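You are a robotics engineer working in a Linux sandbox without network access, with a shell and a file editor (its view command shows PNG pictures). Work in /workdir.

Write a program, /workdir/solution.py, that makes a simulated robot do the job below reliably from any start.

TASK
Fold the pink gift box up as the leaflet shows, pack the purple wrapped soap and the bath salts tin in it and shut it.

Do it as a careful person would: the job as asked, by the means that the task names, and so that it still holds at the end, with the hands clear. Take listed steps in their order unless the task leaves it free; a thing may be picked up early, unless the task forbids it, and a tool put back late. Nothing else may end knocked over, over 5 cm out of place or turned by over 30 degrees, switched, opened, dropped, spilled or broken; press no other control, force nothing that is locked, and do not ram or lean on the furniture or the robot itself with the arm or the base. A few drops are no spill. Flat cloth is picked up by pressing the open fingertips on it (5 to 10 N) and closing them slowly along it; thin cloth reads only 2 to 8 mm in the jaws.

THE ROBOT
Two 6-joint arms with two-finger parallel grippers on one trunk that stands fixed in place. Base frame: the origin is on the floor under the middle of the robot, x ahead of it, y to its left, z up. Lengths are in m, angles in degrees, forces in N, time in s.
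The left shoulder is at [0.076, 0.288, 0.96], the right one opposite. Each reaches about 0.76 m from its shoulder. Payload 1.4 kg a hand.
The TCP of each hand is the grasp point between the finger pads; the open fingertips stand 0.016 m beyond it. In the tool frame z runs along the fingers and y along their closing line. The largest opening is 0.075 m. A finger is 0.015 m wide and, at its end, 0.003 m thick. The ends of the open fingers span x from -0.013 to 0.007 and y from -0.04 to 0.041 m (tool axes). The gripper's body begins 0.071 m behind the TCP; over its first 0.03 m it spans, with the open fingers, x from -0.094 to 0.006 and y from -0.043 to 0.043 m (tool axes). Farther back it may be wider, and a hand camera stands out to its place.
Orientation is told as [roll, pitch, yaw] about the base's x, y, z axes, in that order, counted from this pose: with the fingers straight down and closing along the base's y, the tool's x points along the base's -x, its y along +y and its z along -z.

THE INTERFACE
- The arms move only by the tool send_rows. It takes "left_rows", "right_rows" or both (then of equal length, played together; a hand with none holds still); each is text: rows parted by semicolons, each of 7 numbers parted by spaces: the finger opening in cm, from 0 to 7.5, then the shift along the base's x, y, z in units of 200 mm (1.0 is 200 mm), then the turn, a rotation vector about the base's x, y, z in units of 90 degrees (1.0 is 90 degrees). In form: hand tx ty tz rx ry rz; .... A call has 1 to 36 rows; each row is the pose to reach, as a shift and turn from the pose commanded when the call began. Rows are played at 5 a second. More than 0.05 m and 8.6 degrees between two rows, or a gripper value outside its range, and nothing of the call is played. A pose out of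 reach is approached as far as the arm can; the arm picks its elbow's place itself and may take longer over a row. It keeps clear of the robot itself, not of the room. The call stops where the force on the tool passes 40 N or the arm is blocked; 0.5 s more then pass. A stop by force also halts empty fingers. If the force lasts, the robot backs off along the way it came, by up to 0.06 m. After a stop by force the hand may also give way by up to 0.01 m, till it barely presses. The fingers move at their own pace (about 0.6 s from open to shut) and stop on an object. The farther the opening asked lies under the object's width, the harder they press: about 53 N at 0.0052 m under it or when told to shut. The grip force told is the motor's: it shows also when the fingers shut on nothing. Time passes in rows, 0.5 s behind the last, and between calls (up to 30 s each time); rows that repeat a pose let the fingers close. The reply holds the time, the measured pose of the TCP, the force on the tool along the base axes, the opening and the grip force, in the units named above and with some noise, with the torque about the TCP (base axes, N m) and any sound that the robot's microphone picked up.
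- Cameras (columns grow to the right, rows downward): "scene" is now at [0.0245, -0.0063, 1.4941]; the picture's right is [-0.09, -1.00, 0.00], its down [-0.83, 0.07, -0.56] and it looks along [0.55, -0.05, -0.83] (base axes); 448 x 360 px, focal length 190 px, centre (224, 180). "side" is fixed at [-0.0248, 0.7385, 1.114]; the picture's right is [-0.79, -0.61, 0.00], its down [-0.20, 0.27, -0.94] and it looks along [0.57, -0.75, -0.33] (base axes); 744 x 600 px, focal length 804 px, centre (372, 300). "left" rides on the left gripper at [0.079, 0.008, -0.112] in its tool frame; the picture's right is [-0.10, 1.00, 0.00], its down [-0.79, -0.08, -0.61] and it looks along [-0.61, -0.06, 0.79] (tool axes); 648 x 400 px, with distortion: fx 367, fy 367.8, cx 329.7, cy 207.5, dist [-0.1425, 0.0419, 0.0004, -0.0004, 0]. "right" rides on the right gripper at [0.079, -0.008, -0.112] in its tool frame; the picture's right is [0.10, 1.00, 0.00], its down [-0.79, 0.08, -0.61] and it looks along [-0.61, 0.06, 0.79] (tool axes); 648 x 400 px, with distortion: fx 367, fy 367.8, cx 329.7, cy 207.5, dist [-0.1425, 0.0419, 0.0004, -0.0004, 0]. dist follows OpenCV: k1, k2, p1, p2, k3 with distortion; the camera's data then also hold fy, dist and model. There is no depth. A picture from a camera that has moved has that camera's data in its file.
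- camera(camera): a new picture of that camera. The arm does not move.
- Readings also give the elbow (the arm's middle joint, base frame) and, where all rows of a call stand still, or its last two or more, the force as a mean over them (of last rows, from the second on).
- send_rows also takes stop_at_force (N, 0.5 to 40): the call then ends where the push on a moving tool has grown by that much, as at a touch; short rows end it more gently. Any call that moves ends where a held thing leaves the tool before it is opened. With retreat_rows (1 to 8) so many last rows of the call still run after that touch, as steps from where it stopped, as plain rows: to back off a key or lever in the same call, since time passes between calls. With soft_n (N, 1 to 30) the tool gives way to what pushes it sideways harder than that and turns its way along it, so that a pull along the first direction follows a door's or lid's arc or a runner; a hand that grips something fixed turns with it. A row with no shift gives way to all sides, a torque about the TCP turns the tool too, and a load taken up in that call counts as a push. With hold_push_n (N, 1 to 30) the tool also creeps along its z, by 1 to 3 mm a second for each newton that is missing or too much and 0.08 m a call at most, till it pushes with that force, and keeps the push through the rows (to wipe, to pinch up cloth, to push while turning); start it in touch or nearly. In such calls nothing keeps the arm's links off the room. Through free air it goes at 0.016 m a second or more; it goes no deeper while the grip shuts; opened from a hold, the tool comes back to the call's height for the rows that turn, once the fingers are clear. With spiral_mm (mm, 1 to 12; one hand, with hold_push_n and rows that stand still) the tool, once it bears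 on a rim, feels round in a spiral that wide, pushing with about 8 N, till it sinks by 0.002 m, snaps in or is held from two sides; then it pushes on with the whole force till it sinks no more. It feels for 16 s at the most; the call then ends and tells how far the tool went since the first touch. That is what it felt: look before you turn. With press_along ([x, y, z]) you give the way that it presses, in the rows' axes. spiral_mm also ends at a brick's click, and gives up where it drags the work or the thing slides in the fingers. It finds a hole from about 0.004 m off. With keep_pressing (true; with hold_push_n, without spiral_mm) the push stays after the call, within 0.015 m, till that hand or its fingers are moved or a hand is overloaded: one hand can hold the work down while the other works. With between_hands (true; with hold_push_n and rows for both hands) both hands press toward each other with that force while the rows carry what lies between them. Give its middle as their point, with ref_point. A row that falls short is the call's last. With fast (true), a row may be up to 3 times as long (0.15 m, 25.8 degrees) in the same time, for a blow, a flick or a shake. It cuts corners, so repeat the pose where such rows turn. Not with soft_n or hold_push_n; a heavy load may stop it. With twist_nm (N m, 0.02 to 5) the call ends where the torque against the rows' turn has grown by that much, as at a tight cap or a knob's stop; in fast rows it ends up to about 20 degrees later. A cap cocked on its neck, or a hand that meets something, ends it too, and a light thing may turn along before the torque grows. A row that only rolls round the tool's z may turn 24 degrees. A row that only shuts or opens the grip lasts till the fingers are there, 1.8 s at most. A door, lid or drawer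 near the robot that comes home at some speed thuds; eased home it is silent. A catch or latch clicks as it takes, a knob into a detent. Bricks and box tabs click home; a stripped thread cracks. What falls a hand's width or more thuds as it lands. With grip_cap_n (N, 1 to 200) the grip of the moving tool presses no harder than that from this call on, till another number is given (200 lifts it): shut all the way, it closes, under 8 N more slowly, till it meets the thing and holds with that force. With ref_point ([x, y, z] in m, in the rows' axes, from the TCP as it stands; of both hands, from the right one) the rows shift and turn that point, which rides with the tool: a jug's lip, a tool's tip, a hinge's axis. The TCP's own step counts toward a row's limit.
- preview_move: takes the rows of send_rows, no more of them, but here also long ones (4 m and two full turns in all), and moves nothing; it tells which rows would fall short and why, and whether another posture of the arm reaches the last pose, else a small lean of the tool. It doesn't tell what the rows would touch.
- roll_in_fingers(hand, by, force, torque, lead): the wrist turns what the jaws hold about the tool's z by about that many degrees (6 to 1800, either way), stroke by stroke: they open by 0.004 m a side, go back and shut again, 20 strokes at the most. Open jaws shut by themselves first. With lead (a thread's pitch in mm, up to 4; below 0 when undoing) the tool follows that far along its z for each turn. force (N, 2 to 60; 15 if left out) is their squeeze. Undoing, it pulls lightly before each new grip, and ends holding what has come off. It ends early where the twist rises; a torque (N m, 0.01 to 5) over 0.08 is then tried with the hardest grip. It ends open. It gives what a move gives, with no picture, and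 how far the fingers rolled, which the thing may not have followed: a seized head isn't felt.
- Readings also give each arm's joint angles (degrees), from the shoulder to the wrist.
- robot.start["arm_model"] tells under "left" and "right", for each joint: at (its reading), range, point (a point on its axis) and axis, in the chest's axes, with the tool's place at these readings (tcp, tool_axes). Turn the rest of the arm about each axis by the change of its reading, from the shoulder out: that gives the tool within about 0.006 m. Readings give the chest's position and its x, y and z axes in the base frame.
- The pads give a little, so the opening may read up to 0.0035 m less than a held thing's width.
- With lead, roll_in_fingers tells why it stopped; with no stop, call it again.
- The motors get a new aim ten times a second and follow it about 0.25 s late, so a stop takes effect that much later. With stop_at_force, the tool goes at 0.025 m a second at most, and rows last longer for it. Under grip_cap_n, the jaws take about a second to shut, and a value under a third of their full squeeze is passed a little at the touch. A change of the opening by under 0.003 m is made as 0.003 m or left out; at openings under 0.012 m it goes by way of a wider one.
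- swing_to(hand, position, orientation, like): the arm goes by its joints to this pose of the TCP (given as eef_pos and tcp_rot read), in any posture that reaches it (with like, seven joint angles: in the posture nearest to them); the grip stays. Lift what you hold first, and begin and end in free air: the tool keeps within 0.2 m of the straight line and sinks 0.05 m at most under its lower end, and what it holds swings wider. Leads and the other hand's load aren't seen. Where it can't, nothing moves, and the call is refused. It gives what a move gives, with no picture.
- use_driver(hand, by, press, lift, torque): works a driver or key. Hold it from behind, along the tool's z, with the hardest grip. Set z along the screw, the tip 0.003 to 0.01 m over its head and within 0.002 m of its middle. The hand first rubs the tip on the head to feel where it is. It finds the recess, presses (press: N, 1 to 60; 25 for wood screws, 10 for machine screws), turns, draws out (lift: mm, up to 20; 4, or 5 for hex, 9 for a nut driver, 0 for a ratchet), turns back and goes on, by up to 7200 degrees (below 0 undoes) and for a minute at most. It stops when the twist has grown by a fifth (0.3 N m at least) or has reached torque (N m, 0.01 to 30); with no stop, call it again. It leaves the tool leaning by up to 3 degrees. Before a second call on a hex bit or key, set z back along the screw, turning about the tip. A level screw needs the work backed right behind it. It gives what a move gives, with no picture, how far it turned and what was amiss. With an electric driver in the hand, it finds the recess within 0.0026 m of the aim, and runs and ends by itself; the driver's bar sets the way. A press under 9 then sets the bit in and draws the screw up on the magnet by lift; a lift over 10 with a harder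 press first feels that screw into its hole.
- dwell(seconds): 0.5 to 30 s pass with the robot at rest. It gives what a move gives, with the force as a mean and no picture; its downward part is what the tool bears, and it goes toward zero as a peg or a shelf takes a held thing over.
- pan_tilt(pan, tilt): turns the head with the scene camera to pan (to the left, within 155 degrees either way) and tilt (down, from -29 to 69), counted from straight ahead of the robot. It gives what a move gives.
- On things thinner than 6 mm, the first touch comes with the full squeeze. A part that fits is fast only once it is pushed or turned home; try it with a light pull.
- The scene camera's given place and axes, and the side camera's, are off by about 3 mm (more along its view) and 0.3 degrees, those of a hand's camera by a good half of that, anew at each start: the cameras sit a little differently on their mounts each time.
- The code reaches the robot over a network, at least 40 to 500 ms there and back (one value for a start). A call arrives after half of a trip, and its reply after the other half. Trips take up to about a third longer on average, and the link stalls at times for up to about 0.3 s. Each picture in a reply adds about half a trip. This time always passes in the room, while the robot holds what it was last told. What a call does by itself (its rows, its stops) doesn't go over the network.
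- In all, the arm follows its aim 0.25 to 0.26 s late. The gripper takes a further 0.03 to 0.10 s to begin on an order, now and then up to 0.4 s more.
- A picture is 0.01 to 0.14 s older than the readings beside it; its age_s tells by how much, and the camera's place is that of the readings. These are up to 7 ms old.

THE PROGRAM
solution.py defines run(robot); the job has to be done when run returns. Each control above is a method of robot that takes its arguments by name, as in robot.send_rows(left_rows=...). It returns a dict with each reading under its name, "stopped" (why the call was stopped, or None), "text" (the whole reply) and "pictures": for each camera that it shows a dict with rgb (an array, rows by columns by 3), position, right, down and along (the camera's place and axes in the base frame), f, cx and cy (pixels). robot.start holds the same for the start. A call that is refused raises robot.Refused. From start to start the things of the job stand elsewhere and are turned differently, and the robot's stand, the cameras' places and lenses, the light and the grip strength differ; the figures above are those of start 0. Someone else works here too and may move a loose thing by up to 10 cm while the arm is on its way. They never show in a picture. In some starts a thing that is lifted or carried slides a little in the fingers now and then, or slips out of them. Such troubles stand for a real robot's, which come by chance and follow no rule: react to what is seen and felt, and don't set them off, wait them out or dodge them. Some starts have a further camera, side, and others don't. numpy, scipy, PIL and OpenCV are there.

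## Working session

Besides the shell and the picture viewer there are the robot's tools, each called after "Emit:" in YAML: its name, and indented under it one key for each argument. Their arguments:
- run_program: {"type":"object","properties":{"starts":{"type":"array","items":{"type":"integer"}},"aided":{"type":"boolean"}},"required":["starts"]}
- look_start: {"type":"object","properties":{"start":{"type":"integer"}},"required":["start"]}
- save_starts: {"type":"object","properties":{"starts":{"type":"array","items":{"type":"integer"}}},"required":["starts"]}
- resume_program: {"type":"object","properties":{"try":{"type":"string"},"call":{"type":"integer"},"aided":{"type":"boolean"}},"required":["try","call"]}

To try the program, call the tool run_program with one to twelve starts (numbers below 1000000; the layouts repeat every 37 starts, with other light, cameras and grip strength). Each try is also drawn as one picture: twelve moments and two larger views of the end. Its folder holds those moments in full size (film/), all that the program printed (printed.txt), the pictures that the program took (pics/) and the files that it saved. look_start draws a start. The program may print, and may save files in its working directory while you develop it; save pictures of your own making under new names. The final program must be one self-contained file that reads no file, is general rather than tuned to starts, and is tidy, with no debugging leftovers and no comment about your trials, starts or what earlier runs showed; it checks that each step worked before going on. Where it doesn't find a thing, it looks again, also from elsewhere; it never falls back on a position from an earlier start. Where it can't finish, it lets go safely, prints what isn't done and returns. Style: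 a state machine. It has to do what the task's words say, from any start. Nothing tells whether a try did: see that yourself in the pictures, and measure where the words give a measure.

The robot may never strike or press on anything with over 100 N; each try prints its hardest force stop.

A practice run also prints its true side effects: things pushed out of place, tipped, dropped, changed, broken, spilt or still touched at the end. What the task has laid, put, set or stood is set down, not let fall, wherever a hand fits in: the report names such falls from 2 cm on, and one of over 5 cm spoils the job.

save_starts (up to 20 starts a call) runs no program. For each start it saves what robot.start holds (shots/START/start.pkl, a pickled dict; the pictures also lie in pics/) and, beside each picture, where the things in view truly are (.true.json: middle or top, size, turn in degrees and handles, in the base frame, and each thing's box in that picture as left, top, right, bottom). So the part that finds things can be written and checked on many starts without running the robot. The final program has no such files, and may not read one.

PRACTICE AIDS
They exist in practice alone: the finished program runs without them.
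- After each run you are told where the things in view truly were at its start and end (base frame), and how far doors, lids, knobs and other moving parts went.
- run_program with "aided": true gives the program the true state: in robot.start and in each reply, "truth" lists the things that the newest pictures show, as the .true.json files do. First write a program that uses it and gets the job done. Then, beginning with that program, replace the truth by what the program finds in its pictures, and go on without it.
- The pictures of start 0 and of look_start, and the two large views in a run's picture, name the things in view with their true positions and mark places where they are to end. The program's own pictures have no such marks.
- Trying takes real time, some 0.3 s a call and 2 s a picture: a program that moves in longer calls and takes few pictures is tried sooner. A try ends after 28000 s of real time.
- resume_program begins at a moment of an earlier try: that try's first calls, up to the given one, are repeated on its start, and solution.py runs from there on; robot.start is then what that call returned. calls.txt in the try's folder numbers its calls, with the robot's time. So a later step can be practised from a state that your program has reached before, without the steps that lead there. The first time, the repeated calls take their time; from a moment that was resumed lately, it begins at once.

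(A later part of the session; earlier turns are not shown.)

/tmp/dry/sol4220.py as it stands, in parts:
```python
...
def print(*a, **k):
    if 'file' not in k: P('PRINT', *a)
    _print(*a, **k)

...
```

```bash
cd /workdir; cat dev/sum.sh dev/part.sh; dev/sum.sh 098_start34 | cut -c1-200 | head -120
```

```text
#!/bin/bash
# sum.sh RUN [from] [to]: one line per step
awk -v a=${2:-0} -v b=${3:-9999} '{n=substr($1,2)+0; if (n>=a && n<=b) print}' /workdir/runs/$1/out.txt | grep "== \|TRUE\|PRINT\|CRASH\|FOUND\|heard\|stopped\|REFUSED" | sed 's/ c[0-9]*\]/]/; s/  */ /g; s/ tilt 0//; s/ yaw / y/; s/fold the //; s/== WORK//; s/=\([-0-9]*\)\.00/=\1/g; s/flip=/f/g; s/tilt=/t/g; s/cost=/c/g; s/side=//g; s/behind=[0-9.]* //; s/most=/m/; s/dip=/d/' | python3 -c "
import sys,re
old=[];line=''
for l in sys.stdin:
    l=l.strip()
    if ' TRUE ' in l:
        w=l.split()[3:]; line+=' => '+' '.join(x for x in w if x not in old); old=w
    else: print(line[:${4:-190}]); line=l
print(line)"
#!/bin/bash
# part.sh run from to [exclude] [width]: log lines by call number
awk -v a=$2 -v b=$3 '{n=substr($1,2)+0; if (n>=a && n<=b) print}' /workdir/runs/$1/out.txt | grep -v "${4:-explain\|glance\|SEEN\|register\|  cal }" | sed 's/ c[0-9]*\]/]/; s/  */ /g; s/ tilt 0//; s/ yaw / y/' | cut -c1-${5:-170}
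 => 474,274,721 y-174.0
[23 t63] == CARRY for right side left roll=240 lean=0 c0 -> 419,313,721 y-174.6 => 427,308,722 y-171.0
[31 t85]  right side left f1 t0 y=-12 d8 m28 c0.16 => rs=24
[41 t114]  right side left f-1 t0 y=12 d0 m36 c0.29
[49 t132] stopped: stopped in row 6 (left hand): the force on the tool passed its limit at 40 N (the readings
[49 t132] PRINT Setback: stopped in row 6 (left hand): the force on the tool passed its limit at 40 N (the readings are from after the stop) => 435,308,722 rs=23
[53 t142]  right side left f-1 t0 y=12 d0 m36 c0.33 => 442,309,722 y-172.0 rs=33
[63 t172]  right side left f-1 t0 y=-12 d0 m28 c0.56 => rs=48
[74 t211]  right side left f-1 t0 y=12 d0 m28 c0.14
[80 t225] stopped: stopped in row 2 (left hand): the force on the tool passed its limit at 40 N (the readings
[80 t225] PRINT Setback: stopped in row 2 (left hand): the force on the tool passed its limit at 40 N (the readings are from after the stop) => 444,309,721
[84 t233]  right side left f-1 t0 y=12 d0 m28 c0.15 => 445,309,722 rs=80
[95 t280] == CARRY for left side left right side f-1 t0 y=0 c0 -> 410,270,721 y22.7 rs= => 407,273,722 y25.0
[106 t318]  left side left f1 t0 y=-12 d8 m28 c0.06 => y24.0 ls=25
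[117 t352]  left side left f1 t0 y=-12 d0 m36 c0.29 => 410,274,722 y25.0 ls=37
[127 t382]  left side left f1 t0 y=-12 d0 m36 c0.16 => ls=80
[137 t425]  right back ear left f-1 t-85 y=-3 c0.07 | right left side f-1 t20 y=25 c0.15
[155 t474]  right back ear left f-1 t-85 y=-3 c0.07 | right left side f-1 t40 y=25 c0.26 => 410,275,722 rbe=87 ls=79
[172 t535] == CARRY for left front ear left left side f1 t-0 y=-0 c0 -> 416,195,721 y39.3 rs= => 412,196,722 y40.0 ls=78
[183 t573]  left front ear right f1 t-95 y=-3 c0.12 | left right side f-1 t0 y=20 c0.03 => 413,195,722 rs=79 lfe=61
[206 t639] == CARRY for right front ear left right side f-1 t0 y=0 c0 -> 395,158,721 y-34.6 rs => 389,154,722 y-34.0
[217 t676]  right front ear right f1 t85 y=3 c0.03 | left left side f-1 t-0 y=-20 c0.02 => 390,156,722 y-33.0 rs=80 rfe=63
[237 t740]  left back ear left f-1 t85 y=3 c0 | right right side f1 t-20 y=-25 c0.11 => 392,155,722 lbe=88
[254 t795] == CARRY for roll the front wall in left right side f-1 t0 y=0 c0 -> 395,237,721 y11.4 rs= => 392,234,722 y12.0 rs=79
[264 t834]  roll the front wall in right f1 t-30 y=-15 c0.64 | left right side f1 t0 y=20 c0.03
[295 t893] ['heard: click, click'] => 392,235,722 fw=90 wt=80 iw=99 rs=89 rfe=90 ls=89 lfe=90
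[327 t964]  click the front wall home left f1 t0 y=0 c0.03 => wt=84 iw=96
[346 t1018] == CARRY for back wall up left right side f-1 t0 y=0 c0 -> 457,115,721 y41.2 fw= => 452,116,722 y42.0
[357 t1071]  back wall up right c0.22 | left c0.29 => 443,126,764 tilt 36 bw=36 rbe=90 lbe=90
[375 t1140] == CARRY for left wing left right side f-1 t2.24 y=0 c0.01 -> 469,128,763 y26.6 bas => 465,129,764 y27.0
[387 t1178]  left wing left f1 t0 y=12 d8 m20 c0.07 => 464,128,764 lw=22
[399 t1213]  left wing left f1 t0 y=12 d8 m28 c0.07 => lw=49
[411 t1248]  left wing left f1 t0 y=0 d0 m28 c0.18 => lw=98
[420 t1286] == CARRY for right wing left right side f-1 t2.31 y=0 c0.01 -> 502,229,763 y132.0 ba => 495,226,764 y132.0
[431 t1320]  right wing left f-1 t0 y=-12 d8 m20 c0.22 => rw=20
[442 t1349]  right wing left f1 t0 y=-12 d0 m36 c0.36 => 497,226,764 y133.0 rw=38 lw=97
[453 t1382]  right wing left f1 t0 y=-12 d0 m36 c0.37 => rw=92
[470 t1442]  flap left f1 t0 y=0 d8 m20 c0.18 => 498,227,764 37 bw=37 flap=21
[480 t1470]  flap left f1 t-15 y=0 d0 m36 c0.34 => flap=49
[490 t1497]  flap left f1 t0 y=0 d0 m20 c0.06 => flap=62
[499 t1533]  stand the box on its base left right side f-1 t-15 y=0 c0.10 => 505,238,721 y134.0
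[514 t1572] FOUND purple wrapped soap 547,-102,743 -83 | true [('544,-98,734', -82.0)]
[516 t1576] FOUND bath salts tin 460,-110,744 0 | true [('458,-105,734', -86.0)]
[516 t1576] == CARRY for pack the purple wrapped soap left right side f-1 t-20 y=0 c0.10 -> 368,116,721 y178.7 fw => 366,122,721 y180.0
[528 t1616] == CARRY for pack the purple wrapped soap left left side f-1 t-0 y=-0 c0 -> 367,125,722 y-165.2 f => 366,120,721 y-165.0
[540 t1657]  pack the purple wrapped soap right roll=0 lean=0 cant=6 c1.24 hand=right half=1 end=-90
[551 t1702] PRINT Setback: the purple wrapped soap is not in the fingers => 
[556 t1714] FOUND purple wrapped soap 565,-98,743 -87 | true [('574,-91,734', -85.0)]
[556 t1714]  pack the purple wrapped soap right roll=0 lean=0 cant=12 c0.70 hand=right half=1 end=-90
[567 t1754] PRINT Setback: the purple wrapped soap is not in the fingers => 
[575 t1778] FOUND purple wrapped soap 595,-97,743 -87 | true [('601,-85,734', -86.0)]
[575 t1778]  pack the purple wrapped soap right roll=0 lean=0 cant=12 c0.66 hand=right half=1 end=-90
[584 t1813] PRINT Setback: the purple wrapped soap is not in the fingers => 
[591 t1832] FOUND purple wrapped soap 619,-92,743 -86 | true [('624,-82,734', -85.0)]
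[591 t1832] == CARRY for pack the purple wrapped soap left left side f-1 t-0 y=-0 c0 -> 367,81,721 y-150.7 fw => 367,81,721 y-150.0
[607 t1878]  pack the purple wrapped soap right roll=0 lean=12 cant=12 c1.55 hand=right half=1 end=-90 => 
[630 t1956] FOUND purple wrapped soap 349,61,743 -60 packed | true [('348,61,733', 120.0)]
[630 t1956] == CARRY for pack the bath salts tin left left side f-1 t-0 y=-0 c0 -> 390,202,721 y179.7 fw => 384,196,721 y-179.0
[639 t1986]  pack the bath salts tin left roll=340 lean=-25 cant=0 c0.32 hand=left half=-1 end=180
[648 t2014] PRINT Setback: the left arm cannot follow => 384,197,721 bw=38
[655 t2035] FOUND bath salts tin 506,-103,744 0 | true [('502,-98,734', -86.0)]
[655 t2035]  pack the bath salts tin left roll=0 lean=-38 cant=0 c0.46 hand=left half=-1 end=180 => 
[675 t2093] FOUND bath salts tin 412,195,744 0 packed | true [('411,194,733', -85.0)]
[675 t2093]  shut the lid left c0.14 | right f1 t0 y=0 c0.03 => 383,190,721 bw=88 lid=92 flap=88 lbe=91
[709 t2199] == finish => lbe=90
[713 t2232] PRINT The box is folded, packed and shut.
```

```bash
cd /workdir; cat src/75_pack.py src/80_job.py
```

```text
# ---------------------------------------------------------------- packing and shutting

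class Pack:
    """Lifts a gift and sets it down in its half of the box."""
    PATIENCE = 7

    def __init__(self, gift):
        self.gift, self.label = gift, f'pack the {gift.name}'

    def grip(self, o):
        """The tool's pose on the gift, and the gift's place in the tool once the pads have squared it up."""
        gift, level = self.gift, turn(EZ * np.radians(o.roll))
        R = turn(EY * np.radians(o.lean)) @ DOWN
        canted = gift.place[:3, :3] @ level @ turn(EX * np.radians(o.cant))
        deep = gift.size[2] - 0.004 - gift.size[1] / 2 * abs(way(o.cant).imag) - 0.005 * abs(way(o.lean).imag)
        pose = tip_at(canted @ R, gift.place[:3, 3] - EZ * deep)
        return pose, inv(pose) @ frame(canted, gift.place[:3, 3])

    def takes(self, bench):
        gift = self.gift

        def trace(o):
            pose, o.cost = self.grip(o)[0], abs(o.cant) / 40 + abs(o.lean) / 150
            return [raised(backed(pose, 0.02), 0.04), pose]

        options = choices(roll=range(0, 360, 20 if gift.round else 180), lean=(0, -12, 12, -25, 25, -38, 38),
                          cant=(0,) if gift.round else (0, -6, 6, -12, 12))
        ways = Ways(options, trace, [], 0.068, ignore=('tray', gift.name))
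        return [o for arm in bench.arms.values() for o in bench.planner.picks(ways, arm, np.eye(4))]

    def setting(self, box, o):
        spot = np.array([o.half * (36 if self.gift.round else 31), 5, 2.5]) * MM + EZ * self.gift.size[2]
        return box.place @ frame(turn(EZ * np.radians(o.end)), spot) @ inv(self.grip(o)[1])

    def ways(self, bench):
        halves = [-np.sign(gift.spot[0]) for gift in bench.gifts if gift.spot is not None] or (1, -1)
        options = [SimpleNamespace(roll=o.roll, lean=o.lean, cant=o.cant, cost=o.cost, hand=o.arm.hand, errand=o.poses, half=half, end=end)
                   for o in self.takes(bench) for half in halves for end in ((0, 180) if self.gift.round else (90, -90))]

        def trace(o):
            pose = self.setting(bench.box, o)
            o.support = apply(pose, TIP)
            return [raised(pose, 0.062), pose]

        return Ways(options, trace, [bench.box] * 2, self.gift.size[1] + 0.01, touch=('base',), shun=bench.box)

    def plans(self, bench):
        return [[self.ways(bench)], *Shut().plans(bench)]

    def aim(self, bench, o):
        """Hovers over the gift, and follows it till the hand's camera has it where it is expected."""
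        gift = self.gift
        for _ in range(3):
            bench.travel(o.arm, raised(backed(self.grip(o)[0], 0.02), 0.04))
            before, found = gift.place, gift.find([o.arm.picture()], gift.place[:3, 3], 0.025)
            change = 0 if gift.round or found is None else (heading(found) - heading(before) + 90) % 180 - 90
            if found is None or abs(change) > 15:
                break
            gift.place = lying(*found[:2, 3], heading(before) + change, found[2, 3])
            if np.linalg.norm(found[:3, 3] - before[:3, 3]) < 0.01:
                return
        raise Setback(f'the {gift.name} is not where it was')

    def do(self, bench, o):
        arm, gift = o.arm, self.gift
        bench.approach(arm, raised(self.setting(bench.box, o), 0.08), 0.068)
        seen_at_box = arm.chain
        bench.planner.things.pop(gift.name, None)
        bench.hunted = gift
        self.aim(bench, o)
        pose, held = self.grip(o)
        arm.go(backed(pose, 0.02), pose, step=0.012, hold=1)
        arm.settle()
        arm.go(Key(opening=0.0), hold=7, grip_cap_n=gift.force)
        if not -0.006 < arm.width() - gift.size[1] < 0.009:
            raise Setback(f'the {gift.name} is not in the fingers')
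        arm.load = gift.block(held)
        arm.go(raised(pose, 0.03), step=0.012, carrying=True)
        pose = self.setting(bench.box, o)
        bench.travel(arm, raised(pose, 0.062))
        arm.chain = seen_at_box
        arm.go(raised(pose, 0.05), pose, step=0.01, hold=1, carrying=True)
        arm.go(Key(push=-2 * EZ), hold=1, carrying=True)
        if arm.miss()[2] < -0.012:
            arm.go(Key(raised(pose, 0.062), push=NONE), step=0.012, carrying=True)
            bench.travel(arm, raised(self.grip(o)[0], 0.03))
            raise Setback(f'the {gift.name} does not go in')
        arm.load, gift.place = None, pose @ held
        arm.go(Key(opening=gift.size[1] + 0.01, push=NONE), hold=3, grip_cap_n=200)
        arm.go(raised(pose, 0.08), step=0.015)


class Pull:
    """Hooks a gift that is too far off to be gripped, and draws it nearer."""
    PATIENCE = 5

    def __init__(self, gift):
        self.gift, self.label = gift, f'draw the {gift.name} nearer'

    def poses(self, o):
        place = self.gift.place @ frame(turn(EZ * np.radians(o.roll)))
        R = place[:3, :3] @ turn(EX * np.radians(o.lean)) @ turn(EZ * o.flip * np.pi / 2) @ DOWN
        return [tip_at(R, apply(place, np.array([0, y, z]) * MM)) for y, z in ((42, 30), (42, -11), (-30, -11), (-20, 30))]

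    def plans(self, bench):
        def trace(o):
            o.cost, o.errand = o.lean / 150, self.poses(o)
            return o.errand

        away = [roll for roll in (0, 180) if self.gift.place[:2, 1] @ self.gift.place[:2, 3] * way(roll).real > 0]
        options = choices(roll=away, flip=FLIPS, lean=(10, 20, 30, 40, 50))
        return [[Ways(options, trace, [], 0.045, ignore=('tray', self.gift.name), shun=bench.box)]]

    def do(self, bench, o):
        poses, bench.hunted = self.poses(o), self.gift
        bench.travel(o.arm, poses[0], 0.045)
        o.arm.go(*poses[1:], step=0.008)


class Shut:
    """One hand swings the lid over, while the other keeps the box from sliding and then tucks the flap in."""
    label, PATIENCE = 'shut the lid', 8
    # Angles of the back wall and the lid, the place on the lid that is pushed (mm), and the hand's lean.
    # The trailing finger goes down well behind the back wall, and then comes forward to back it.
    SWING = [(72, 18, 110, 35), (84, 28, 92, 35), (90, 40, 68, 35), (90, 52, 54, 35), (90, 63, 52, 35),
             (90, 63, 64, 35), (90, 72, 65, 30), (90, 80, 66, 26), (90, 90, 66, 21)]

    @staticmethod
    def state(box, wall, lid, flap=None):
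        return box.bent({'back wall': wall, 'lid': lid, 'flap': box.angle['flap'] if flap is None else flap})

    def swing(self, box):
        """States of the box, with the place of the leading fingertip and the lean of its hand."""
        wall, lid = box.angle['back wall'], box.angle['lid']
        if lid > 25:
            first = [(box, box.behind('lid', 0, 190, off), 35) for off in (45, 12, -2)]
        else:
            half = self.state(box, max(wall, (wall + 72) / 2), max(lid, (lid + 18) / 2))
            first = [(state, state.point(0, 255.6, -1.5, 'lid') + box.place[:3, :3] @ [0, off, -0.015], 35)
                     for state, off in ((box, 0.04), (box, 0.01), (half, 0.008))]
        states = [self.state(box, max(w, wall), max(a, min(lid, 63))) for w, a, _, _ in self.SWING]
        return first + [(state, state.behind('lid', 0, 122.7 + (y if lid <= 25 else min(y, 67)), -2), lean)
                        for state, (_, _, y, lean) in zip(states, self.SWING)]

    @staticmethod
    def pushing(box, o, point, lean):
        H = box.hinge('back wall')
        x, _, z = apply(inv(H), point) / MM
        return astride(H, o, 90 - lean, x + 1j * z, inner_tip(o, 0.078))

    def tuck(self, box):
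        """States of the box, with the place of the shut fingertips."""
        over, on_flap = self.state(box, 90, 63), [self.state(box, 90, *angles) for angles in ((63,), (63, 85), (63, 114), (72, 110))]
        return ([(box, box.point(0, -100, 60))] + [(over, box.point(0, y, z)) for y, z in ((-77, 42), (-112, 55), (-114, 98))]
                + [(over, over.behind('flap', 0, 314, 18))]
                + [(state, state.behind('flap', 0, 284.6, off)) for state, off in zip(on_flap, (6, 0, 0, 0))])

    def plans(self, bench):
        box = bench.box
        swing, tuck = self.swing(box), self.tuck(box)
        swing = swing[:9:-1] + swing[:10]

        def trace(o):
            o.cost, o.support = abs(o.tilt) / 150, box.point(0, 0, 0)
            return [self.pushing(box, o, point, lean) for _, point, lean in swing]

        holder = Ways(choices(flip=FLIPS, tilt=TILTS, y=[0]), trace, [state for state, _, _ in swing], 0.075,
                      skip=(*BACK_EARS, 'back wall', 'lid', 'flap'))
        worker = Ways(fingertip_options(), lambda o: [tip_at(box.place[:3, :3] @ o.R, point) for _, point in tuck],
                      [state for state, _ in tuck], 0.0, touch=('flap', *FRONT))
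        return [[worker, holder]]

    @staticmethod
    def sink(arm):
        """Presses harder, little by little, till the fingertip is down at its aim."""
        while arm.miss()[2] < 0 and arm.push[2] > -9:
            arm.go(Key(push=arm.push - EZ), hold=1)

    def do(self, bench, o, holder):
        arm, other, rig = o.arm, holder.arm, bench.rig
        R = bench.box.place[:3, :3] @ o.R
        bench.approach(arm, tip_at(R, self.tuck(bench.box)[0][1]), 0.0)
        bench.approach(other, self.pushing(bench.box, holder, *self.swing(bench.box)[0][1:]), 0.075)
        box = bench.box
        swing = [self.pushing(box, holder, point, lean) for _, point, lean in self.swing(box)]
        tuck, back, rest = [tip_at(R, point) for _, point in self.tuck(box)], box.place[:3, 1], box.angle['flap']
        bench.expect({'back wall': 89, 'lid': 91, 'flap': 87}, {'back wall': 52, 'lid': 45, 'flap': rest},
                     {'back wall': 85, 'lid': 65, 'flap': rest}, low=-15, high=8)
        arm.go(tuck[1], step=0.01)
        other.contact = inner_tip(holder, 0.075)
        other.go(swing[1], step=0.01)
        pushes = ((0.5, 0), (1, 0), (1.5, 0), (2, 0.5), (1.5, 1.5), (0.5, 2.5), (0.5, 2))
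        other.go(*(Key(pose, push=-back * a - EZ * b) for pose, (a, b) in zip(swing[2:], pushes)), Key(push=-1.5 * EZ), step=0.008, hold=1)
        arm.go(*tuck[2:6], step=0.012)
        other.contact, trims = inner_tip(holder, -0.075), {arm: NONE, other: NONE}
        for lid, flap, pose in [(63, angle, swing[8]) for angle in np.arange(114, rest + 3, -13)[::-1]] + [(72, 112, swing[9])]:
            state = self.state(box, 90, lid, flap)
            push = state.frames['flap'][:3, 2] * 0.1 * min(flap - rest, 55)
            servo(rig, {arm: Key(tip_at(R, state.behind('flap', 0, 284.6)), push=push),
                        other: Key(pose, push=-back * (0.5 + 0.8 * push @ back) - 1.5 * EZ)}, trims)
        other.contact = inner_tip(holder, 0.075)
        other.go(Key(swing[10], push=other.push * [1, 1, 0] - 3 * EZ), step=0.004, hold=1)
        self.sink(other)
        rig.move({arm: [Key(push=NONE), shift(-0.03 * back) @ arm.aim()], other: [Key(push=other.push * EZ - back), Key()]}, step=0.01)
        other.go(Key(swing[11], push=-back - 2.5 * EZ), step=0.004, hold=2)
        self.sink(other)
        rig.wait(30)
        other.go(Key(push=NONE), *swing[7::-1], step=0.015)
# ---------------------------------------------------------------- the state machine

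class Job:
    """Each state is a method that returns the next state."""

    def __init__(self, robot):
        self.bench = Bench(Rig(robot))
        self.tries, self.before, self.met = collections.Counter(), {}, set()
        self.skills, self.skill, self.picks, self.leg = [], None, None, None
        self.legs = self.setbacks = self.surveys = 0

    def run(self):
        state = self.start
        while state:
            try:
                state = state()
            except (Setback, ArithmeticError, LookupError, ValueError, cv2.error) as setback:
                state = self.after(setback, state)

    def after(self, setback, state):
        """The state to go on with when another has failed."""
        print(f'Setback: {setback}')
        self.setbacks += 1
        if state == self.give_up:
            return None
        if self.setbacks > 40:
            return self.give_up
        return self.survey if state in (self.start, self.survey, self.look, self.recover) else self.recover

    def start(self):
        for arm in self.bench.arms.values():
            arm.swing(HOME[arm.hand])
        return self.survey

    def survey(self):
        bench = self.bench
        self.surveys += 1
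        if self.surveys > 8:
            return self.give_up
        if bench.planner:
            bench.clear_hands()
        bench.survey((4, -12, 18)[(self.surveys - 1) % 3])
        if not any(arm.calibrated for arm in bench.arms.values()):
            bench.calibrate(bench.arms['left' if bench.box.place[1, 3] > 0 else 'right'])
        return self.look

    def look(self):
        self.bench.look()
        if self.bench.hunted:
            self.bench.find(self.bench.hunted)
        return self.choose

    def stalled(self, name):
        """Whether the last try at a fold added nothing."""
        before = self.before.get(f'fold the {name}')
        return before and self.bench.box.angle[name] < before.angle[name] + 2

    def folded(self, name, good, fair, least, patience):
        """Whether a fold will do. It should rest at good. Fair is enough once it has stalled, and least when tries are spent."""
        spent = name in self.met or self.tries[f'fold the {name}'] >= patience
        if self.bench.box.angle[name] >= (least if spent else fair if self.stalled(name) else good):
            self.met.add(name)
            return True
        return False

    def open_steps(self):
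        """The skills that would further the first step of the leaflet that is not done."""
        bench, angle = self.bench, self.bench.box.angle
        if not bench.locked():
            if angle['front wall'] >= 80:
                return [LockFront()]
            return ([Stroke(name) for name in SIDES if not self.folded(name, 75, 66, 55, 8)]
                    or [Ear(name, 112) for name in FRONT_EARS if not self.folded(name, 52, 46, 38, 2)]
                    + [Ear(name, 156) for name in BACK_EARS if not self.folded(name, 83, 75, 62, 2)]
                    or [RollFront()])
        on_lid = ([Stroke(name) for name in WINGS if not self.folded(name, 87, 83, 80, 9)]
                  or [Stroke(name) for name in ['flap'] if not self.folded(name, 50, 45, 40, 8)])
        loose = [gift for gift in bench.gifts if gift.spot is None]
        if on_lid and len(loose) == len(bench.gifts):
            return on_lid if angle['base'] > 25 else [RaiseBack()]
        if angle['base'] > 10:
            return [SetDown()]
        for gift in loose:
            if gift.place is None:
                bench.find(gift)
        if loose:
            packs = [Pack(gift) for gift in loose]
            return [pack for pack in packs if any(o.cost < 0.9 for o in pack.takes(bench))][:1] or [Pull(loose[0])]
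        return [] if angle['back wall'] > 80 and angle['lid'] > 82 else [Shut()]

    def rate(self, skill):
        """A skill's plans, what they cost where the box now is, and what its earlier tries add to that."""
        plans = skill.plans(self.bench)
        bests = [self.bench.planner.best(roles) for roles in plans]
        return SimpleNamespace(skill=skill, plans=plans, picks=bests[0][1], wear=0.15 * self.tries[skill.label],
                               cost=sum(min(cost, most) for (cost, _), most in zip(bests, DEAREST)))

    def choose(self):
        """Picks the next skill, keeping to the one in hand while it gets on, and has the box moved if that helps."""
        bench = self.bench
        self.skills = self.open_steps()
        if not self.skills:
            return self.finish
        skills = [skill for skill in self.skills if self.tries[skill.label] < skill.PATIENCE]
        if not skills:
            return self.give_up
        if self.skill and (self.legs or not self.stalled(getattr(self.skill, 'name', None))):
            skills = [skill for skill in skills if skill.label == self.skill.label] or skills
        wishes = [self.rate(skill) for skill in skills]
        best = min(wishes, key=lambda wish: wish.cost + wish.wear)
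        self.skill, self.picks = best.skill, best.picks
        if best.cost > 0.5 * sum(map(len, best.plans)) and self.legs < (2 if self.picks else 6):
            wish, self.leg = bench.planner.station(bench.box, wishes, Carry().grips(bench.box), min(best.cost, 6) + best.wear - 0.1)
            if wish:
                self.skill = wish.skill
                return self.carry
        if not self.picks:
            self.tries[self.skill.label] += 1
            raise Setback(f'no way to {self.skill.label}')
        return self.work

    def prepare(self, arms):
        """Calibrates the arms that are new to the work and parks the idle one. Tells whether the plan still holds."""
        new = [arm for arm in arms if not arm.calibrated]
        for arm in new:
            self.bench.calibrate(arm)
        self.bench.park(*(arm for arm in self.bench.arms.values() if arm is not arms[-1]))
        return not new

    def carry(self):
        if not self.prepare([self.leg.arm]):
            return self.choose
        self.legs += 1
        Carry().do(self.bench, self.leg)
        return self.look

    def work(self):
        if not self.prepare([o.arm for o in self.picks]):
            return self.choose
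        self.legs = 0
        self.tries[self.skill.label] += 1
        self.before[self.skill.label] = self.bench.box
        self.skill.do(self.bench, *self.picks)
        return self.look

    def recover(self):
        self.bench.release()
        return self.look

    def finish(self):
        self.bench.clear_hands()
        self.bench.rig.wait(20)
        self.bench.look()
        if self.open_steps():
            return self.choose
        self.bench.clear_hands()
        print('The box is folded, packed and shut.')

    def give_up(self):
        print('Not done:', ', '.join(skill.label for skill in self.skills) or 'finding the box', 'and all that follows.')
        self.bench.release()
        self.bench.clear_hands()


def run(robot):
    Job(robot).run()
```

```bash
cd /workdir; dev/part.sh 098_start34 540 592 | head -90
```

```text
[540 t1657] TRUE 366,120,721 y-165.0 fw=90 wt=84 iw=96 bw=37 flap=62 rs=89 rfe=90 rbe=90 rw=92 ls=89 lfe=90 lbe=90 lw=97
[540 t1657] == WORK pack the purple wrapped soap right roll=0 lean=0 cant=6 cost=1.24 hand=right half=1 end=-90
[548 t1694] do:92 r miss 1,-2,0 w68 F -3,0,0 
[549 t1695] sett:806 r miss 1,1,1 w68 F -7,-3,0 
[550 t1696] sett:806 r miss -5,-1,-3 w68 F -2,-1,0 
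[551 t1702] do:94 r miss -3,-4,-6 w0 F 1,0,2 
[551 t1702] PRINT Setback: the purple wrapped soap is not in the fingers
[554 t1710] TRUE 366,120,721 y-165.0 fw=90 wt=84 iw=96 bw=37 flap=62 rs=89 rfe=90 rbe=90 rw=92 ls=89 lfe=90 lbe=90 lw=97
[556 t1714] FOUND purple wrapped soap 565,-98,743 -87 | true [('574,-91,734', -85.0)]
[556 t1714] == WORK pack the purple wrapped soap right roll=0 lean=0 cant=12 cost=0.70 hand=right half=1 end=-90
[564 t1746] do:92 r miss 1,1,1 w68 F -5,0,1 
[565 t1747] sett:806 r miss -1,0,0 w68 F -4,-2,0 
[566 t1748] sett:806 r miss 2,0,2 w68 F 6,2,-1 
[567 t1754] do:94 r miss 1,-2,-3 w0 F 2,1,1 
[567 t1754] PRINT Setback: the purple wrapped soap is not in the fingers
[571 t1768] TRUE 366,120,721 y-165.0 fw=90 wt=84 iw=96 bw=37 flap=62 rs=89 rfe=90 rbe=90 rw=92 ls=89 lfe=90 lbe=90 lw=97
[575 t1778] FOUND purple wrapped soap 595,-97,743 -87 | true [('601,-85,734', -86.0)]
[575 t1778] == WORK pack the purple wrapped soap right roll=0 lean=0 cant=12 cost=0.66 hand=right half=1 end=-90
[581 t1805] do:92 r miss -1,0,-2 w68 F -2,0,0 
[582 t1806] sett:806 r miss 0,0,2 w68 F -9,-3,1 
[583 t1807] sett:806 r miss 2,1,0 w68 F -7,-3,0 
[584 t1813] do:94 r miss 2,-1,-3 w0 F -2,-1,-2 
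[584 t1813] PRINT Setback: the purple wrapped soap is not in the fingers
[587 t1821] TRUE 366,120,721 y-165.0 fw=90 wt=84 iw=96 bw=37 flap=62 rs=89 rfe=90 rbe=90 rw=92 ls=89 lfe=90 lbe=90 lw=97
[591 t1832] FOUND purple wrapped soap 619,-92,743 -86 | true [('624,-82,734', -85.0)]
[591 t1832] == CARRY for pack the purple wrapped soap left side=left side flip=-1 tilt=-0.00 y=-0.00 cost=0.00 -> 367,81,721 y-150.7 fw
```

```bash
cd /workdir; dev/sum.sh 098_start1 380 800 | cut -c1-200 | head -60
```

```text
 => 382,-78,770 y5.0 tilt 43 fw=90 wt=80 iw=99 bw=43 rs=89 rfe=90 rbe=90 ls=89 lfe=90 lbe=90 lw=21
[385 t1334]  left wing left f1 t-15 y=0 d0 m36 c0.20 => lw=42
[396 t1364]  left wing left f1 t-15 y=0 d0 m28 c0.20 => lw=93
[406 t1407] == CARRY for right wing left right side f-1 t-2.76 y=0 c0.01 -> 434,206,773 y155.3 ba => 435,207,770 y155.0 42 bw=42
[417 t1450]  right wing left f-1 t0 y=0 d8 m20 c0.11 => rw=21
[428 t1483]  right wing left f-1 t0 y=0 d0 m36 c0.17 => 438,209,769 y156.0 rw=36
[438 t1518]  right wing left f-1 t0 y=0 d0 m28 c0.18 => 41 rw=83
[449 t1562]  right wing left f-1 t0 y=0 d0 m20 c0.10 => rw=99
[458 t1601] == CARRY for flap right left side f1 t0.45 y=-0 c0 -> 507,22,768 y111.6 bas => 505,23,768 y112.0 bw=41
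[470 t1646]  flap right f1 t0 y=0 d8 m20 c0.18 => 506,23,768 flap=18
[482 t1681]  flap right f1 t0 y=0 d8 m20 c0.27 => flap=39
[492 t1707]  flap right f1 t0 y=0 d0 m20 c0.07 => flap=64
[502 t1746] == CARRY for stand the box on its base right left side f1 t0.70 y=-0 c0 -> 507,22,769 y127.2 bas => 508,18,768 y127.0
[512 t1771]  stand the box on its base left right side f-1 t-15 y=0 c0.10 => 514,25,723 y126.0 1 bw=40 rs=91
[558 t1921] PRINT Setback: the purple wrapped soap is not to be seen => 
[596 t2036] PRINT Setback: the purple wrapped soap is not to be seen => 
[632 t2143] PRINT Setback: the purple wrapped soap is not to be seen => 
[667 t2240] PRINT Setback: the purple wrapped soap is not to be seen => 
[702 t2347] PRINT Setback: the purple wrapped soap is not to be seen => 
[740 t2451] PRINT Setback: the purple wrapped soap is not to be seen => 
[774 t2543] PRINT Setback: the purple wrapped soap is not to be seen => 
```

```bash
cd /workdir; cat src/35_room.py src/60_bench.py
```

```text
# ---------------------------------------------------------------- finding the furniture, the box and the gifts

LEAFLET = SimpleNamespace(width=0.425, height=0.26, back=0.15)
TRAY = np.array([0.19, 0.14])


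def patch(xs, ys):
    return np.array([(x, y, 0.0) for x in xs for y in ys])


def template(*parts):
    """Points and weights from pairs of points and their weight in all."""
    return np.vstack([p for p, _ in parts]), np.concatenate([np.full(len(p), w / len(p)) for p, w in parts])


def woodiness(view):
    r, g, b = view.colours(1.0)
    return np.clip(((r + g) / 2 - b - 48) / 15, -1, 1) * view.clear


def find_table(views):
    """Frame of the table's near edge, where the dark floor ends."""
    along = np.linspace(-0.45, 0.45, 40)
    images = [np.clip((view.colours(1.0)[0] - 135) / 50, -1, 1) * view.clear for view in views]
    parts = template((patch((0.006, 0.02, 0.04), along), 1), (patch((-0.006, -0.02, -0.04), along), -1))
    return search(views, images, *parts, lying(0.3, 0, 0, TABLE), (0.2, 0), 12, turn_step=3)


def find_leaflet(views, table):
    """Frame of the leaflet's foot: paper beyond it, wood before and beside it."""
    half = LEAFLET.width / 2
    sheet = patch((0.03, 0.1, 0.25, 0.5), np.linspace(0.008 - half, half - 0.008, 14))
    beside = patch((0.03, 0.1, 0.25, 0.4), (-half - 0.01, -half - 0.025, half + 0.01, half + 0.025))
    sheet, beside = (p[:, :1] * [LEAFLET.back, 0, LEAFLET.height] + p * EY for p in (sheet, beside))
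    parts = template((sheet, -1), (beside, 0.4), (patch((-0.008, -0.022), np.linspace(-half, half, 16)), 0.6))
    return search(views, [woodiness(view) for view in views], *parts, table @ shift((0.4, 0, 0)), (0.14, 0.35), 24, 0.015)


def outline(size, beyond, count=8):
    x, y = np.asarray(size) / 2 + beyond
    return np.r_[patch((-x, x), np.linspace(-y, y, count)), patch(np.linspace(-x, x, count), (-y, y))]


def find_tray(views, near, reach):
    """Frame of the tray: a rectangle that hides the wood."""
    parts = template((outline(TRAY, -0.008), -0.7), (outline(TRAY, -0.03), -0.3), (outline(TRAY, 0.009), 1))
    return search(views, [woodiness(view) for view in views], *parts, near, reach, 90, 0.015, 10)


def leaflet_corners(leaflet):
    return apply(leaflet, [(t * LEAFLET.back, y * LEAFLET.width / 2, t * LEAFLET.height) for t in (0, 1) for y in (-1, 1)])


def find_box(view, box, table):
    """Fits the box, folded as it is, to the scene camera's view of the whole table."""
    starts = [relocate([view], box.at(lying(table[0, 3] + 0.15, 0.1, yaw)), (0.2, 0.42), 45, (0.02, 9)) for yaw in range(0, 360, 90)]
    fits = [refine([view], start, 0.01, dict.fromkeys(PANELS, 0.1), (1e-5, 1e-3), (4, 3, 2)) for start in starts]
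    return max(fits, key=lambda fit: fit.score)


def ring(radius, count=16):
    return np.array([(p.real, p.imag, 0) for p in radius * way(np.arange(count) * 360 / count)])


class Gift:
    """A thing to pack. tint tells its colour from all others, and marks is the pattern of that colour on its top."""

    def __init__(self, name, size, force, tint, marks):
        self.name, self.size, self.force, self.tint, self.marks = name, np.array(size), force, tint, marks
        self.round = size[0] == size[1]
        # Its place on the table, or where it lies in the box's frame once it is packed.
        self.place = self.spot = None

    def find(self, views, near, reach):
        """The frame of its top, if the views show it."""
        images = [np.clip(self.tint(*view.colours(1.2)), -1, 1) * view.clear for view in views]
        near = lying(*near[:2], 0, TABLE + 0.003 + self.size[2])
        place, score = search(views, images, *self.marks, near, reach, 0 if self.round else 90, 0.008, 10)
        return place if score > 0.45 else None

    def block(self, place):
        return Block(place, -self.size * [0.5, 0.5, 1], self.size * [0.5, 0.5, 0])


def gifts():
    soap = np.array([0.084, 0.052])
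    return [Gift('purple wrapped soap', (*soap, 0.02), 15, lambda r, g, b: (np.minimum(b - g, 2 * (b - r) + 15) - 22) / 10,
                 template((outline(soap, -0.003), 1), (outline(soap, 0.022), -0.3), (outline(soap, -0.017), -0.3))),
            Gift('bath salts tin', (0.056, 0.056, 0.021), 40, lambda r, g, b: (g - r - 13) / 8,
                 template((ring(0.023), 1), (ring(0.017), 0.3), (ring(0.031), -1)))]
# ---------------------------------------------------------------- keeping track of the box

WOBBLE = 0.002, 0.5
RANGES = {name: (-6, 120) for name in PANELS}


def convincing(fit):
    return fit.count > 50 and fit.share > 0.6 and not fit.missed


class Bench:
    """The workplace: the arms, the furniture, the box as it was last seen, and the looking that keeps them known."""

    def __init__(self, rig):
        self.rig, self.arms, self.planner = rig, rig.arms, None
        self.box, self.gifts = Box(np.eye(4)), gifts()
        # Hinges that rest on the table or are locked, and the ranges of those that were moved since the last look.
        self.fixed, self.unsure, self.guesses = dict(self.box.angle), {}, []
        self.pressed, self.hunted, self.latest = 0, None, self.arms['left']
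        self.random = np.random.default_rng(0)

    def survey(self, pan):
        """Finds the furniture and the box with the head's camera."""
        self.rig.call('pan_tilt', pan=pan, tilt=57)
        view = self.rig.picture()
        table, sure = find_table([view])
        leaflet, sure_too = find_leaflet([view], table)
        view.hide(leaflet_corners(leaflet), 1)
        tray, _ = find_tray([view], table @ shift((0.18, -0.1, 0)), (0.18, 0.45))
        angle, states = self.box.angle, [self.box, *self.guesses[:2]]
        if angle['base'] + angle['back wall'] > 20:
            states.insert(1, self.box.bent({'base': angle['back wall'], 'back wall': angle['base']}))
        fit, state = max(((find_box(view, state, table), state) for state in states), key=lambda pair: pair[0].score)
        if min(sure, sure_too) < 0.4 or fit.count < 40 or fit.share < 0.4:
            raise Setback('the table, the leaflet or the box is not to be seen')
        self.planner = Planner(self.rig, table, leaflet, tray)
        self.guesses = [other for other in states + self.guesses[2:12] if other is not state]
        self.adopt(state.at(fit.box.place))

    def adopt(self, box):
        """Takes this for the state of the box. Of its base and its back wall, one lies on the table."""
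        down, up = sorted(('base', 'back wall'), key=box.angle.get)
        self.fixed[down] = 0
        if box.angle[up] > 12:
            self.fixed.pop(up, None)
        self.box = box.bent(self.fixed)

    def boxes(self):
        """The states of the box that a hand must keep clear of."""
        return [self.box, *(guess.at(self.box.place) for guess in self.guesses[:1])]

    def travel(self, arm, pose, opening=None):
        """Takes an arm through free air to a pose. The fingers move only there, lest they catch the card."""
        arm.chain, arm.contact, self.latest = arm.calibrated or arm.chain, TIP, arm
        opening = arm.opening if opening is None else opening
        path = self.planner.path(arm, pose, max(opening, arm.width()), self.boxes())
        keys = [Key(pose, push=NONE) for pose in arm.chain.poses(path)]
        if arm.load is not None:
            return arm.go(*keys, step=0.02, carrying=True)
        if abs(opening - arm.opening) > 0.001:
            keys += [Key(opening=opening)] * 3
        arm.go(*keys, step=0.04, turn_step=7.5, grip_cap_n=200)
        if (arm.adrift or np.linalg.norm(arm.miss()) > 0.015) and self.planner.free_room(arm, arm.goal[None], opening, self.boxes())[0] > 0.8:
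            arm.swing(pose)

    def park(self, *arms):
        for arm in arms:
            if steps_in(gap(arm.aim(), HOME[arm.hand]), 0.03, 10) > 1:
                self.travel(arm, HOME[arm.hand])

    def release(self):
        """Sets down what a hand carries, and backs both hands away from the card, the one that holds it last."""
        for arm in (self.latest, self.other(self.latest)):
            with contextlib.suppress(Setback):
                if arm.load is not None and arm.width() > 0.03:
                    arm.go(raised(arm.aim(), TABLE + 0.006 - apply(arm.aim(), arm.load.grid())[:, 2].min()), step=0.005, stop_at_force=8)
            arm.load = None
            if self.planner and (arm.push.any() or self.planner.free_room(arm, arm.joints()[None], arm.width(), self.boxes())[0] < 1):
                arm.withdraw()

    def clear_hands(self):
        for arm in self.arms.values():
            with contextlib.suppress(Setback):
                self.park(arm)

    def locked(self):
        """Whether the front wall stands and both its tabs have clicked, or it has borne pressing thrice. It then holds the sides too."""
        if self.box.angle['front wall'] < 80:
            self.rig.clicks = self.pressed = 0
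        if self.rig.clicks + self.pressed < 3 or not self.pressed:
            return False
        self.fixed.update(zip(FRONT, (89.5, 86, 93)), **dict.fromkeys(FRONT_EARS, 90), **dict.fromkeys(SIDES, 89))
        self.box = self.box.bent(self.fixed)
        return True

    def holds(self, gift):
        x, y, _ = np.abs(apply(inv(self.box.place), gift.place[:3, 3]))
        return x < 0.06 and y < 0.045

    def find(self, gift):
        """Looks for a gift, each time from where the likeliest of the places not yet seen show best."""
        def near(place, spread):
            return np.exp(-np.sum((spots - place[:3, 3])[:, :2] ** 2, 1) / (2 * spread ** 2)) * (0.03 / spread) ** 2

        things, self.hunted = self.planner.things, None
        things.pop(gift.name, None)
        spots = apply(self.planner.edge, patch(np.arange(0.02, 0.48, 0.025), np.arange(-0.6, 0.6, 0.025))) + 0.023 * EZ
        odds = near(things['tray'].pose, 0.045) + 0.2 * near(things['tray'].pose, 0.12) + 0.1 * near(self.box.place, 0.15)
        if gift.place is not None:
            odds += 5 * near(gift.place, 0.015) + near(gift.place, 0.06) + near(self.box.place, 0.04)
        gift.place = gift.spot = None
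        for _ in range(16):
            spot, likely = spots[odds.argmax()], np.argsort(-odds)[:60]
            plans = [view for arm in self.arms.values() if arm.calibrated for view in self.viewpoints(arm, spot, 0.2, 0.34, 20)]
            if not plans:
                odds *= 1 - 0.4 * near(shift(spot), 0.03)
                continue
            view = self.take(max(plans, key=lambda view: 3 * np.average(self.shows(view, spots[likely]), weights=odds[likely])
                                 - 0.12 * view.distance))
            odds *= 1 - 0.9 * self.shows(view, spots)
            found = gift.find([view], spot, 0.25)
            if found is not None and gift.place is None and self.shows(view, found[None, :3, 3])[0] < 0.5:
                gift.place, odds = found, odds + 5 * odds.max() * near(found, 0.015)
            elif found is not None:
                gift.place = found
                if self.holds(gift):
                    gift.spot = apply(inv(self.box.place), found[:3, 3])
                else:
                    things[gift.name] = gift.block(found)
                return
        gift.place = None
        raise Setback(f'the {gift.name} is not to be seen')

    def shows(self, view, spots):
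        """How well a view would show a gift at each of these spots: from 0 to 1."""
        pixels, depth = view.project(spots[:, None] + ring(0.04, 10))
        unhidden = self.box.cast(view.pose[:3, 3], view.rays(pixels.reshape(-1, 2)))[0].reshape(depth.shape) * depth < 1
        rays = view.pose[:3, 3] - spots
        steep = np.clip(0.3 + rays[:, 2] / np.linalg.norm(rays, axis=1), 0, 1)
        return np.mean(view.read(view.clear, pixels) * unhidden * (depth > 0.05), 1) ** 3 * steep

    def other(self, arm):
        return self.arms[OTHER[arm.hand]]

    def hinges(self, free=3.0):
        """How far each hinge may be from the angle that it is believed to have."""
        return {name: 8.0 if name in self.unsure else 0.7 if name in self.fixed else free for name in PANELS}

    def expect(self, angles, *guesses, low=-30, high=30):
        """Notes the angles that hinges should have after a step, and others that they may have if it failed."""
        for name, angle in angles.items():
            self.fixed.pop(name, None)
            self.unsure[name] = max(min(angle + low, self.box.angle[name] - 6), -6), angle + high
        self.box, self.guesses = self.box.bent(angles), [self.box.bent(guess) for guess in guesses]

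    def doubt(self, names):
        """Has the next look measure anew the hinges that carry these panels, unless they are fixed."""
        carriers = [name for name in PANELS if family(name) & set(names) and name not in self.fixed]
        self.expect({name: self.box.angle[name] for name in carriers})

    def approach(self, arm, pose, opening):
        """Brings a hand near the card, makes sure that the card is still there, and corrects the arm by what it sees."""
        self.travel(arm, pose, opening)
        self.glance(arm)

    def glance(self, arm):
        """An arm that twice running fails to see the box where it should is calibrated anew."""
        view = arm.picture()
        fit = refine([view], self.box, 0.0015, self.hinges(1.5), WOBBLE)
        if fit.share < 0.65:
            wider = refine([view], self.box, 0.0015, self.hinges(1.5), (0.01, 1.5), (40, 28, 18, 10, 5, 3))
            fit = wider if wider.share > 0.65 and wider.count > 30 else fit
        arm.misses = arm.misses + 1 if fit.expected > 40 and fit.share < 0.45 else 0
        if arm.misses:
            if arm.misses % 2 == 0:
                arm.calibrated = None
            self.doubt(fit.missed)
            raise Setback('the box is not as it was')
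        arm.chain = arm.chain.adjusted(0, fit.views[0].pose @ inv(view.pose))
        self.box = fit.box.bent(self.fixed)

    def viewpoints(self, arm, target, near=0.17, far=0.32, count=40):
        """Postures in free air from which the arm's camera sees a point, and the views from them."""
        draw, n = self.random.uniform, 30 * count
        lean = np.radians(draw(0, 45, n)) * way(draw(0, 360, n))
        R = (Rotation.from_rotvec(np.c_[lean.real, lean.imag, np.zeros(n)]) * Rotation.from_rotvec(draw(0, 2 * np.pi, (n, 1)) * EZ)).as_matrix() @ DOWN
        spot = apply(arm.lens, np.c_[draw(-0.35, 0.35, n), draw(-0.35, -0.05, n), np.ones(n)] * draw(near, far, (n, 1)))
        poses = np.tile(np.eye(4), (n, 1, 1))
        poses[:, :3, :3], poses[:, :3, 3] = R, target - np.einsum('nij,nj->ni', R, spot)
        joints, ease = arm.chain.ease(poses)
        joints = joints[(ease > 0.5) & (poses[:, 2, 3] > TABLE + 0.09)][:3 * count]
        if len(joints):
            joints = joints[self.planner.free_room(arm, joints, 0.075, self.boxes()) > 1.2][:count]
        return [self.view_from(arm, posture) for posture in joints]

    @staticmethod
    def view_from(arm, joints):
        view = copy.copy(arm.sight)
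        view.arm, view.joints, view.pose = arm, joints, arm.chain.poses(joints)[0] @ arm.lens
        view.distance = np.abs(joints - arm.goal) @ [1, 1, 1, 0.5, 0.5, 0.3]
        return view

    def take(self, plan):
        """Takes the picture that a planned view stands for."""
        if plan.distance > 0.01:
            self.travel(plan.arm, plan.arm.chain.poses(plan.joints)[0], 0.0)
        return plan.arm.picture()

    def calibrate(self, arm):
        """Fits the offsets of an arm's joints, its place and its camera's mount to pictures of the box."""
        self.park(self.other(arm))
        seen, tried, values = [], [], np.zeros(18)
        for _ in range(14):
            target = self.box.rim[self.random.integers(len(RIM.point))] * 0.4 + self.box.rim.mean(0) * 0.6
            plans = self.viewpoints(arm, target, *((0.17, 0.32) if seen else (0.27, 0.38)))
            if not plans:
                continue
            plan = max(plans, key=lambda view: min(len(view.edges(self.box, 3).depth), 45 if seen else 999) / 30 - 0.15 * view.distance
                       + min((np.linalg.norm((view.joints - joints) * [2, 2, 2, 1, 1, 0.5]) for joints in tried), default=0))
            tried.append(plan.joints)
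            fit = self.register(self.take(plan), 0.03 if len(seen) > 1 else 0.07)
            if fit.count > 50 and fit.share > 0.65:
                seen.append(fit)
                values, misfits = fit_arm(arm, seen, values, self.box.place[:3, 3])
                if np.sum(misfits < 3) >= 8:
                    arm.calibrated = arm.chain
                    return
        arm.chain, arm.lens = arm.nominal, arm.mount
        raise Setback(f'the {arm.hand} arm could not be calibrated')

    def register(self, view, reach):
        """Fits the pose of a view that may be far off to the box."""
        found = copy.copy(view)
        found.pose = self.box.place @ inv(relocate([view], self.box, reach, 12).place) @ view.pose
        fits = [refine([start], self.box, 1e-5, self.hinges(1.0), (0.02, 4), (30, 20, 12, 8, 5, 3)) for start in (view, found)]
        return max(fits, key=lambda fit: fit.score)

    def look(self):
        """Takes pictures, each from where it tells the most, till the box is known again."""
        arms, views, known = [arm for arm in self.arms.values() if arm.calibrated], [], 0
        for arm in arms:
            arm.chain = arm.calibrated
        wanted = np.r_[0.001, 0.001, 0.007, np.radians([1.5 if name in self.unsure else 4 for name in PANELS])]
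        prior = np.diag(spreads(0.02, self.hinges(), WOBBLE)[:OWN] ** -2.0)
        for attempt in range(6):
            moved = np.isin(RIM.panel, [PANELS.index(name) for name in self.unsure or PANELS])
            plans = [self.view_from(arm, arm.goal) for arm in arms if not views]
            plans += [view for arm in arms for view in self.viewpoints(arm, self.box.rim[moved].mean(0) * 0.6 + self.box.rim.mean(0) * 0.4, count=20)]
            if not plans:
                continue
            gains = [foreseen(view, self.box, WOBBLE) for view in plans]
            doubts = [np.sqrt(np.diag(np.linalg.inv(prior + known + gain))) for gain, _ in gains]
            worth = [np.log(min(count, 130) + 1) - np.log(np.maximum(doubt / wanted, 1)).sum() - 0.12 * view.distance - 0.3 * (view.distance > 0.01)
                     for view, doubt, (_, count) in zip(plans, doubts, gains)]
            views = views[-3:] + [self.take(plans[np.argmax(worth)])]
            known = known * 0.7 + gains[np.argmax(worth)][0]
            fit = self.explain(views)
            if fit.count > 50 and fit.share > 0.6:
                surprises = {name: RANGES[name] for name in set(PANELS) - {*self.unsure, *self.fixed, 'base'}
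                             if abs(fit.box.angle[name] - self.box.angle[name]) > 12}
                self.unsure.update(surprises)
                self.adopt(fit.box)
                settled = not surprises and all(fit.doubt[name] < 2.5 for name in self.unsure)
                if (convincing(fit) or attempt > 2) and (settled or attempt > 1):
                    self.unsure, self.guesses = {}, []
                    return
        raise Setback('the box is lost')

    def explain(self, views):
        """The state of the box that agrees best with the views."""
        def polished(box, slide=0.005):
            return refine(views, box, slide, self.hinges(), WOBBLE)

        def scanned(fit, ranges):
            box = fit.box
            for name in PANELS:
                if name in ranges:
                    box = scan(fit.views, box, name, *ranges[name])
            return max(fit, polished(box), key=lambda fit: fit.score)

        best, moving = polished(self.box), set().union(*map(family, self.unsure)) if len(self.unsure) < 3 else ()
        guesses = sorted(self.guesses, key=lambda guess: -sum(view.agreement(guess.at(best.box.place)) for view in best.views))
        for reach, swing in ((0, 0), (0.03, 12), (0.13, 45)):
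            for box in [self.box, *(guess.at(self.box.place) for guess in guesses[:3])]:
                fit = scanned(polished(relocate(views, box, reach, swing, skip=moving) if reach else box), self.unsure)
                best = max(best, fit, key=lambda fit: fit.score)
            if best.missed and best.share > 0.5:
                best = scanned(best, {name: RANGES[name] for name in best.missed if name not in ('base', 'wall top', *self.fixed)})
            if convincing(best):
                break
        return best


def fit_arm(arm, fits, values, centre):
    """Sets the arm's calibration by the fitted poses of its views; gives the values and each view's misfit."""
    def use(x):
        arm.chain = arm.nominal.adjusted(x[:6], shift(x[12:15]) @ about(centre, x[15:]))
        arm.lens = frame(turn(x[9:12]), x[6:9]) @ arm.mount

    def misfits(x):
        use(x)
        return np.einsum('nij,nj->ni', weights, [gap(fit.views[0].pose, pose) for fit, pose in zip(fits, arm.chain.poses(joints) @ arm.lens)])

    joints, prior = np.array([fit.views[0].joints for fit in fits]), np.repeat([0.05, 0.05, 0.002, 0.005, 0.012, 0.015], 3)
    unmodelled = np.diag(np.repeat([0.0008, 0.003], 3) ** 2)
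    weights = np.array([np.linalg.inv(np.linalg.cholesky(fit.covariance[OWN:, OWN:] + unmodelled)) for fit in fits])
    values = least_squares(lambda x: np.r_[misfits(x).ravel(), x / prior], values, loss='soft_l1', f_scale=2, x_scale=prior).x
    return values, np.sqrt(np.mean(misfits(values) ** 2, 1))
```

```bash
cd /workdir; ls runs/098_start34/my_05[4-9]* runs/098_start34/my_06[0-1]*; python3 - <<'E'
import cv2,glob,numpy as np
fs=[f for f in sorted(glob.glob('runs/098_start34/my_*.jpg')) if 512<=int(f.split('my_')[1][:4])<=616]
print([f.split('my_')[1] for f in fs])
E
ls runs/098_start34/film; grep -n "" runs/098_start34/calls.txt | sed -n 541,552p | cut -c1-160
```

```text
runs/098_start34/my_0540_left.jpg
runs/098_start34/my_0544_right.jpg
runs/098_start34/my_0547_right.jpg
runs/098_start34/my_0554_left.jpg
runs/098_start34/my_0556_right.jpg
runs/098_start34/my_0560_right.jpg
runs/098_start34/my_0563_right.jpg
runs/098_start34/my_0571_right.jpg
runs/098_start34/my_0573_right.jpg
runs/098_start34/my_0575_right.jpg
runs/098_start34/my_0577_right.jpg
runs/098_start34/my_0580_right.jpg
runs/098_start34/my_0587_left.jpg
runs/098_start34/my_0589_right.jpg
runs/098_start34/my_0591_right.jpg
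runs/098_start34/my_0594_left.jpg
runs/098_start34/my_0601_left.jpg
runs/098_start34/my_0603_left.jpg
runs/098_start34/my_0605_left.jpg
runs/098_start34/my_0607_left.jpg
runs/098_start34/my_0611_right.jpg
runs/098_start34/my_0614_right.jpg
['0512_right.jpg', '0514_left.jpg', '0516_left.jpg', '0519_left.jpg', '0528_right.jpg', '0533_left.jpg', '0540_left.jpg', '0544_right.jpg', '0547_right.jpg', '0554_left.jpg', '0556_right.jpg', '0560_right.jpg', '0563_right.jpg', '0571_right.jpg', '0573_right.jpg', '0575_right.jpg', '0577_right.jpg', '0580_right.jpg', '0587_left.jpg', '0589_right.jpg', '0591_right.jpg', '0594_left.jpg', '0601_left.jpg', '0603_left.jpg', '0605_left.jpg', '0607_left.jpg', '0611_right.jpg', '0614_right.jpg']
00_0s.png
01_57s.png
02_114s.png
03_172s.png
04_296s.png
05_489s.png
06_784s.png
07_1044s.png
08_1286s.png
09_1506s.png
10_1859s.png
11_2233s.png
541:541 1664.3 s send_rows
542:542 1672.9 s send_rows
543:543 1676.5 s send_rows
544:544 1676.6 s camera
545:545 1685.6 s send_rows
546:546 1691.7 s send_rows
547:547 1691.8 s camera
548:548 1693.9 s send_rows
549:549 1694.8 s send_rows
550:550 1695.6 s send_rows
551:551 1702.0 s send_rows
552:552 1704.8 s send_rows
```

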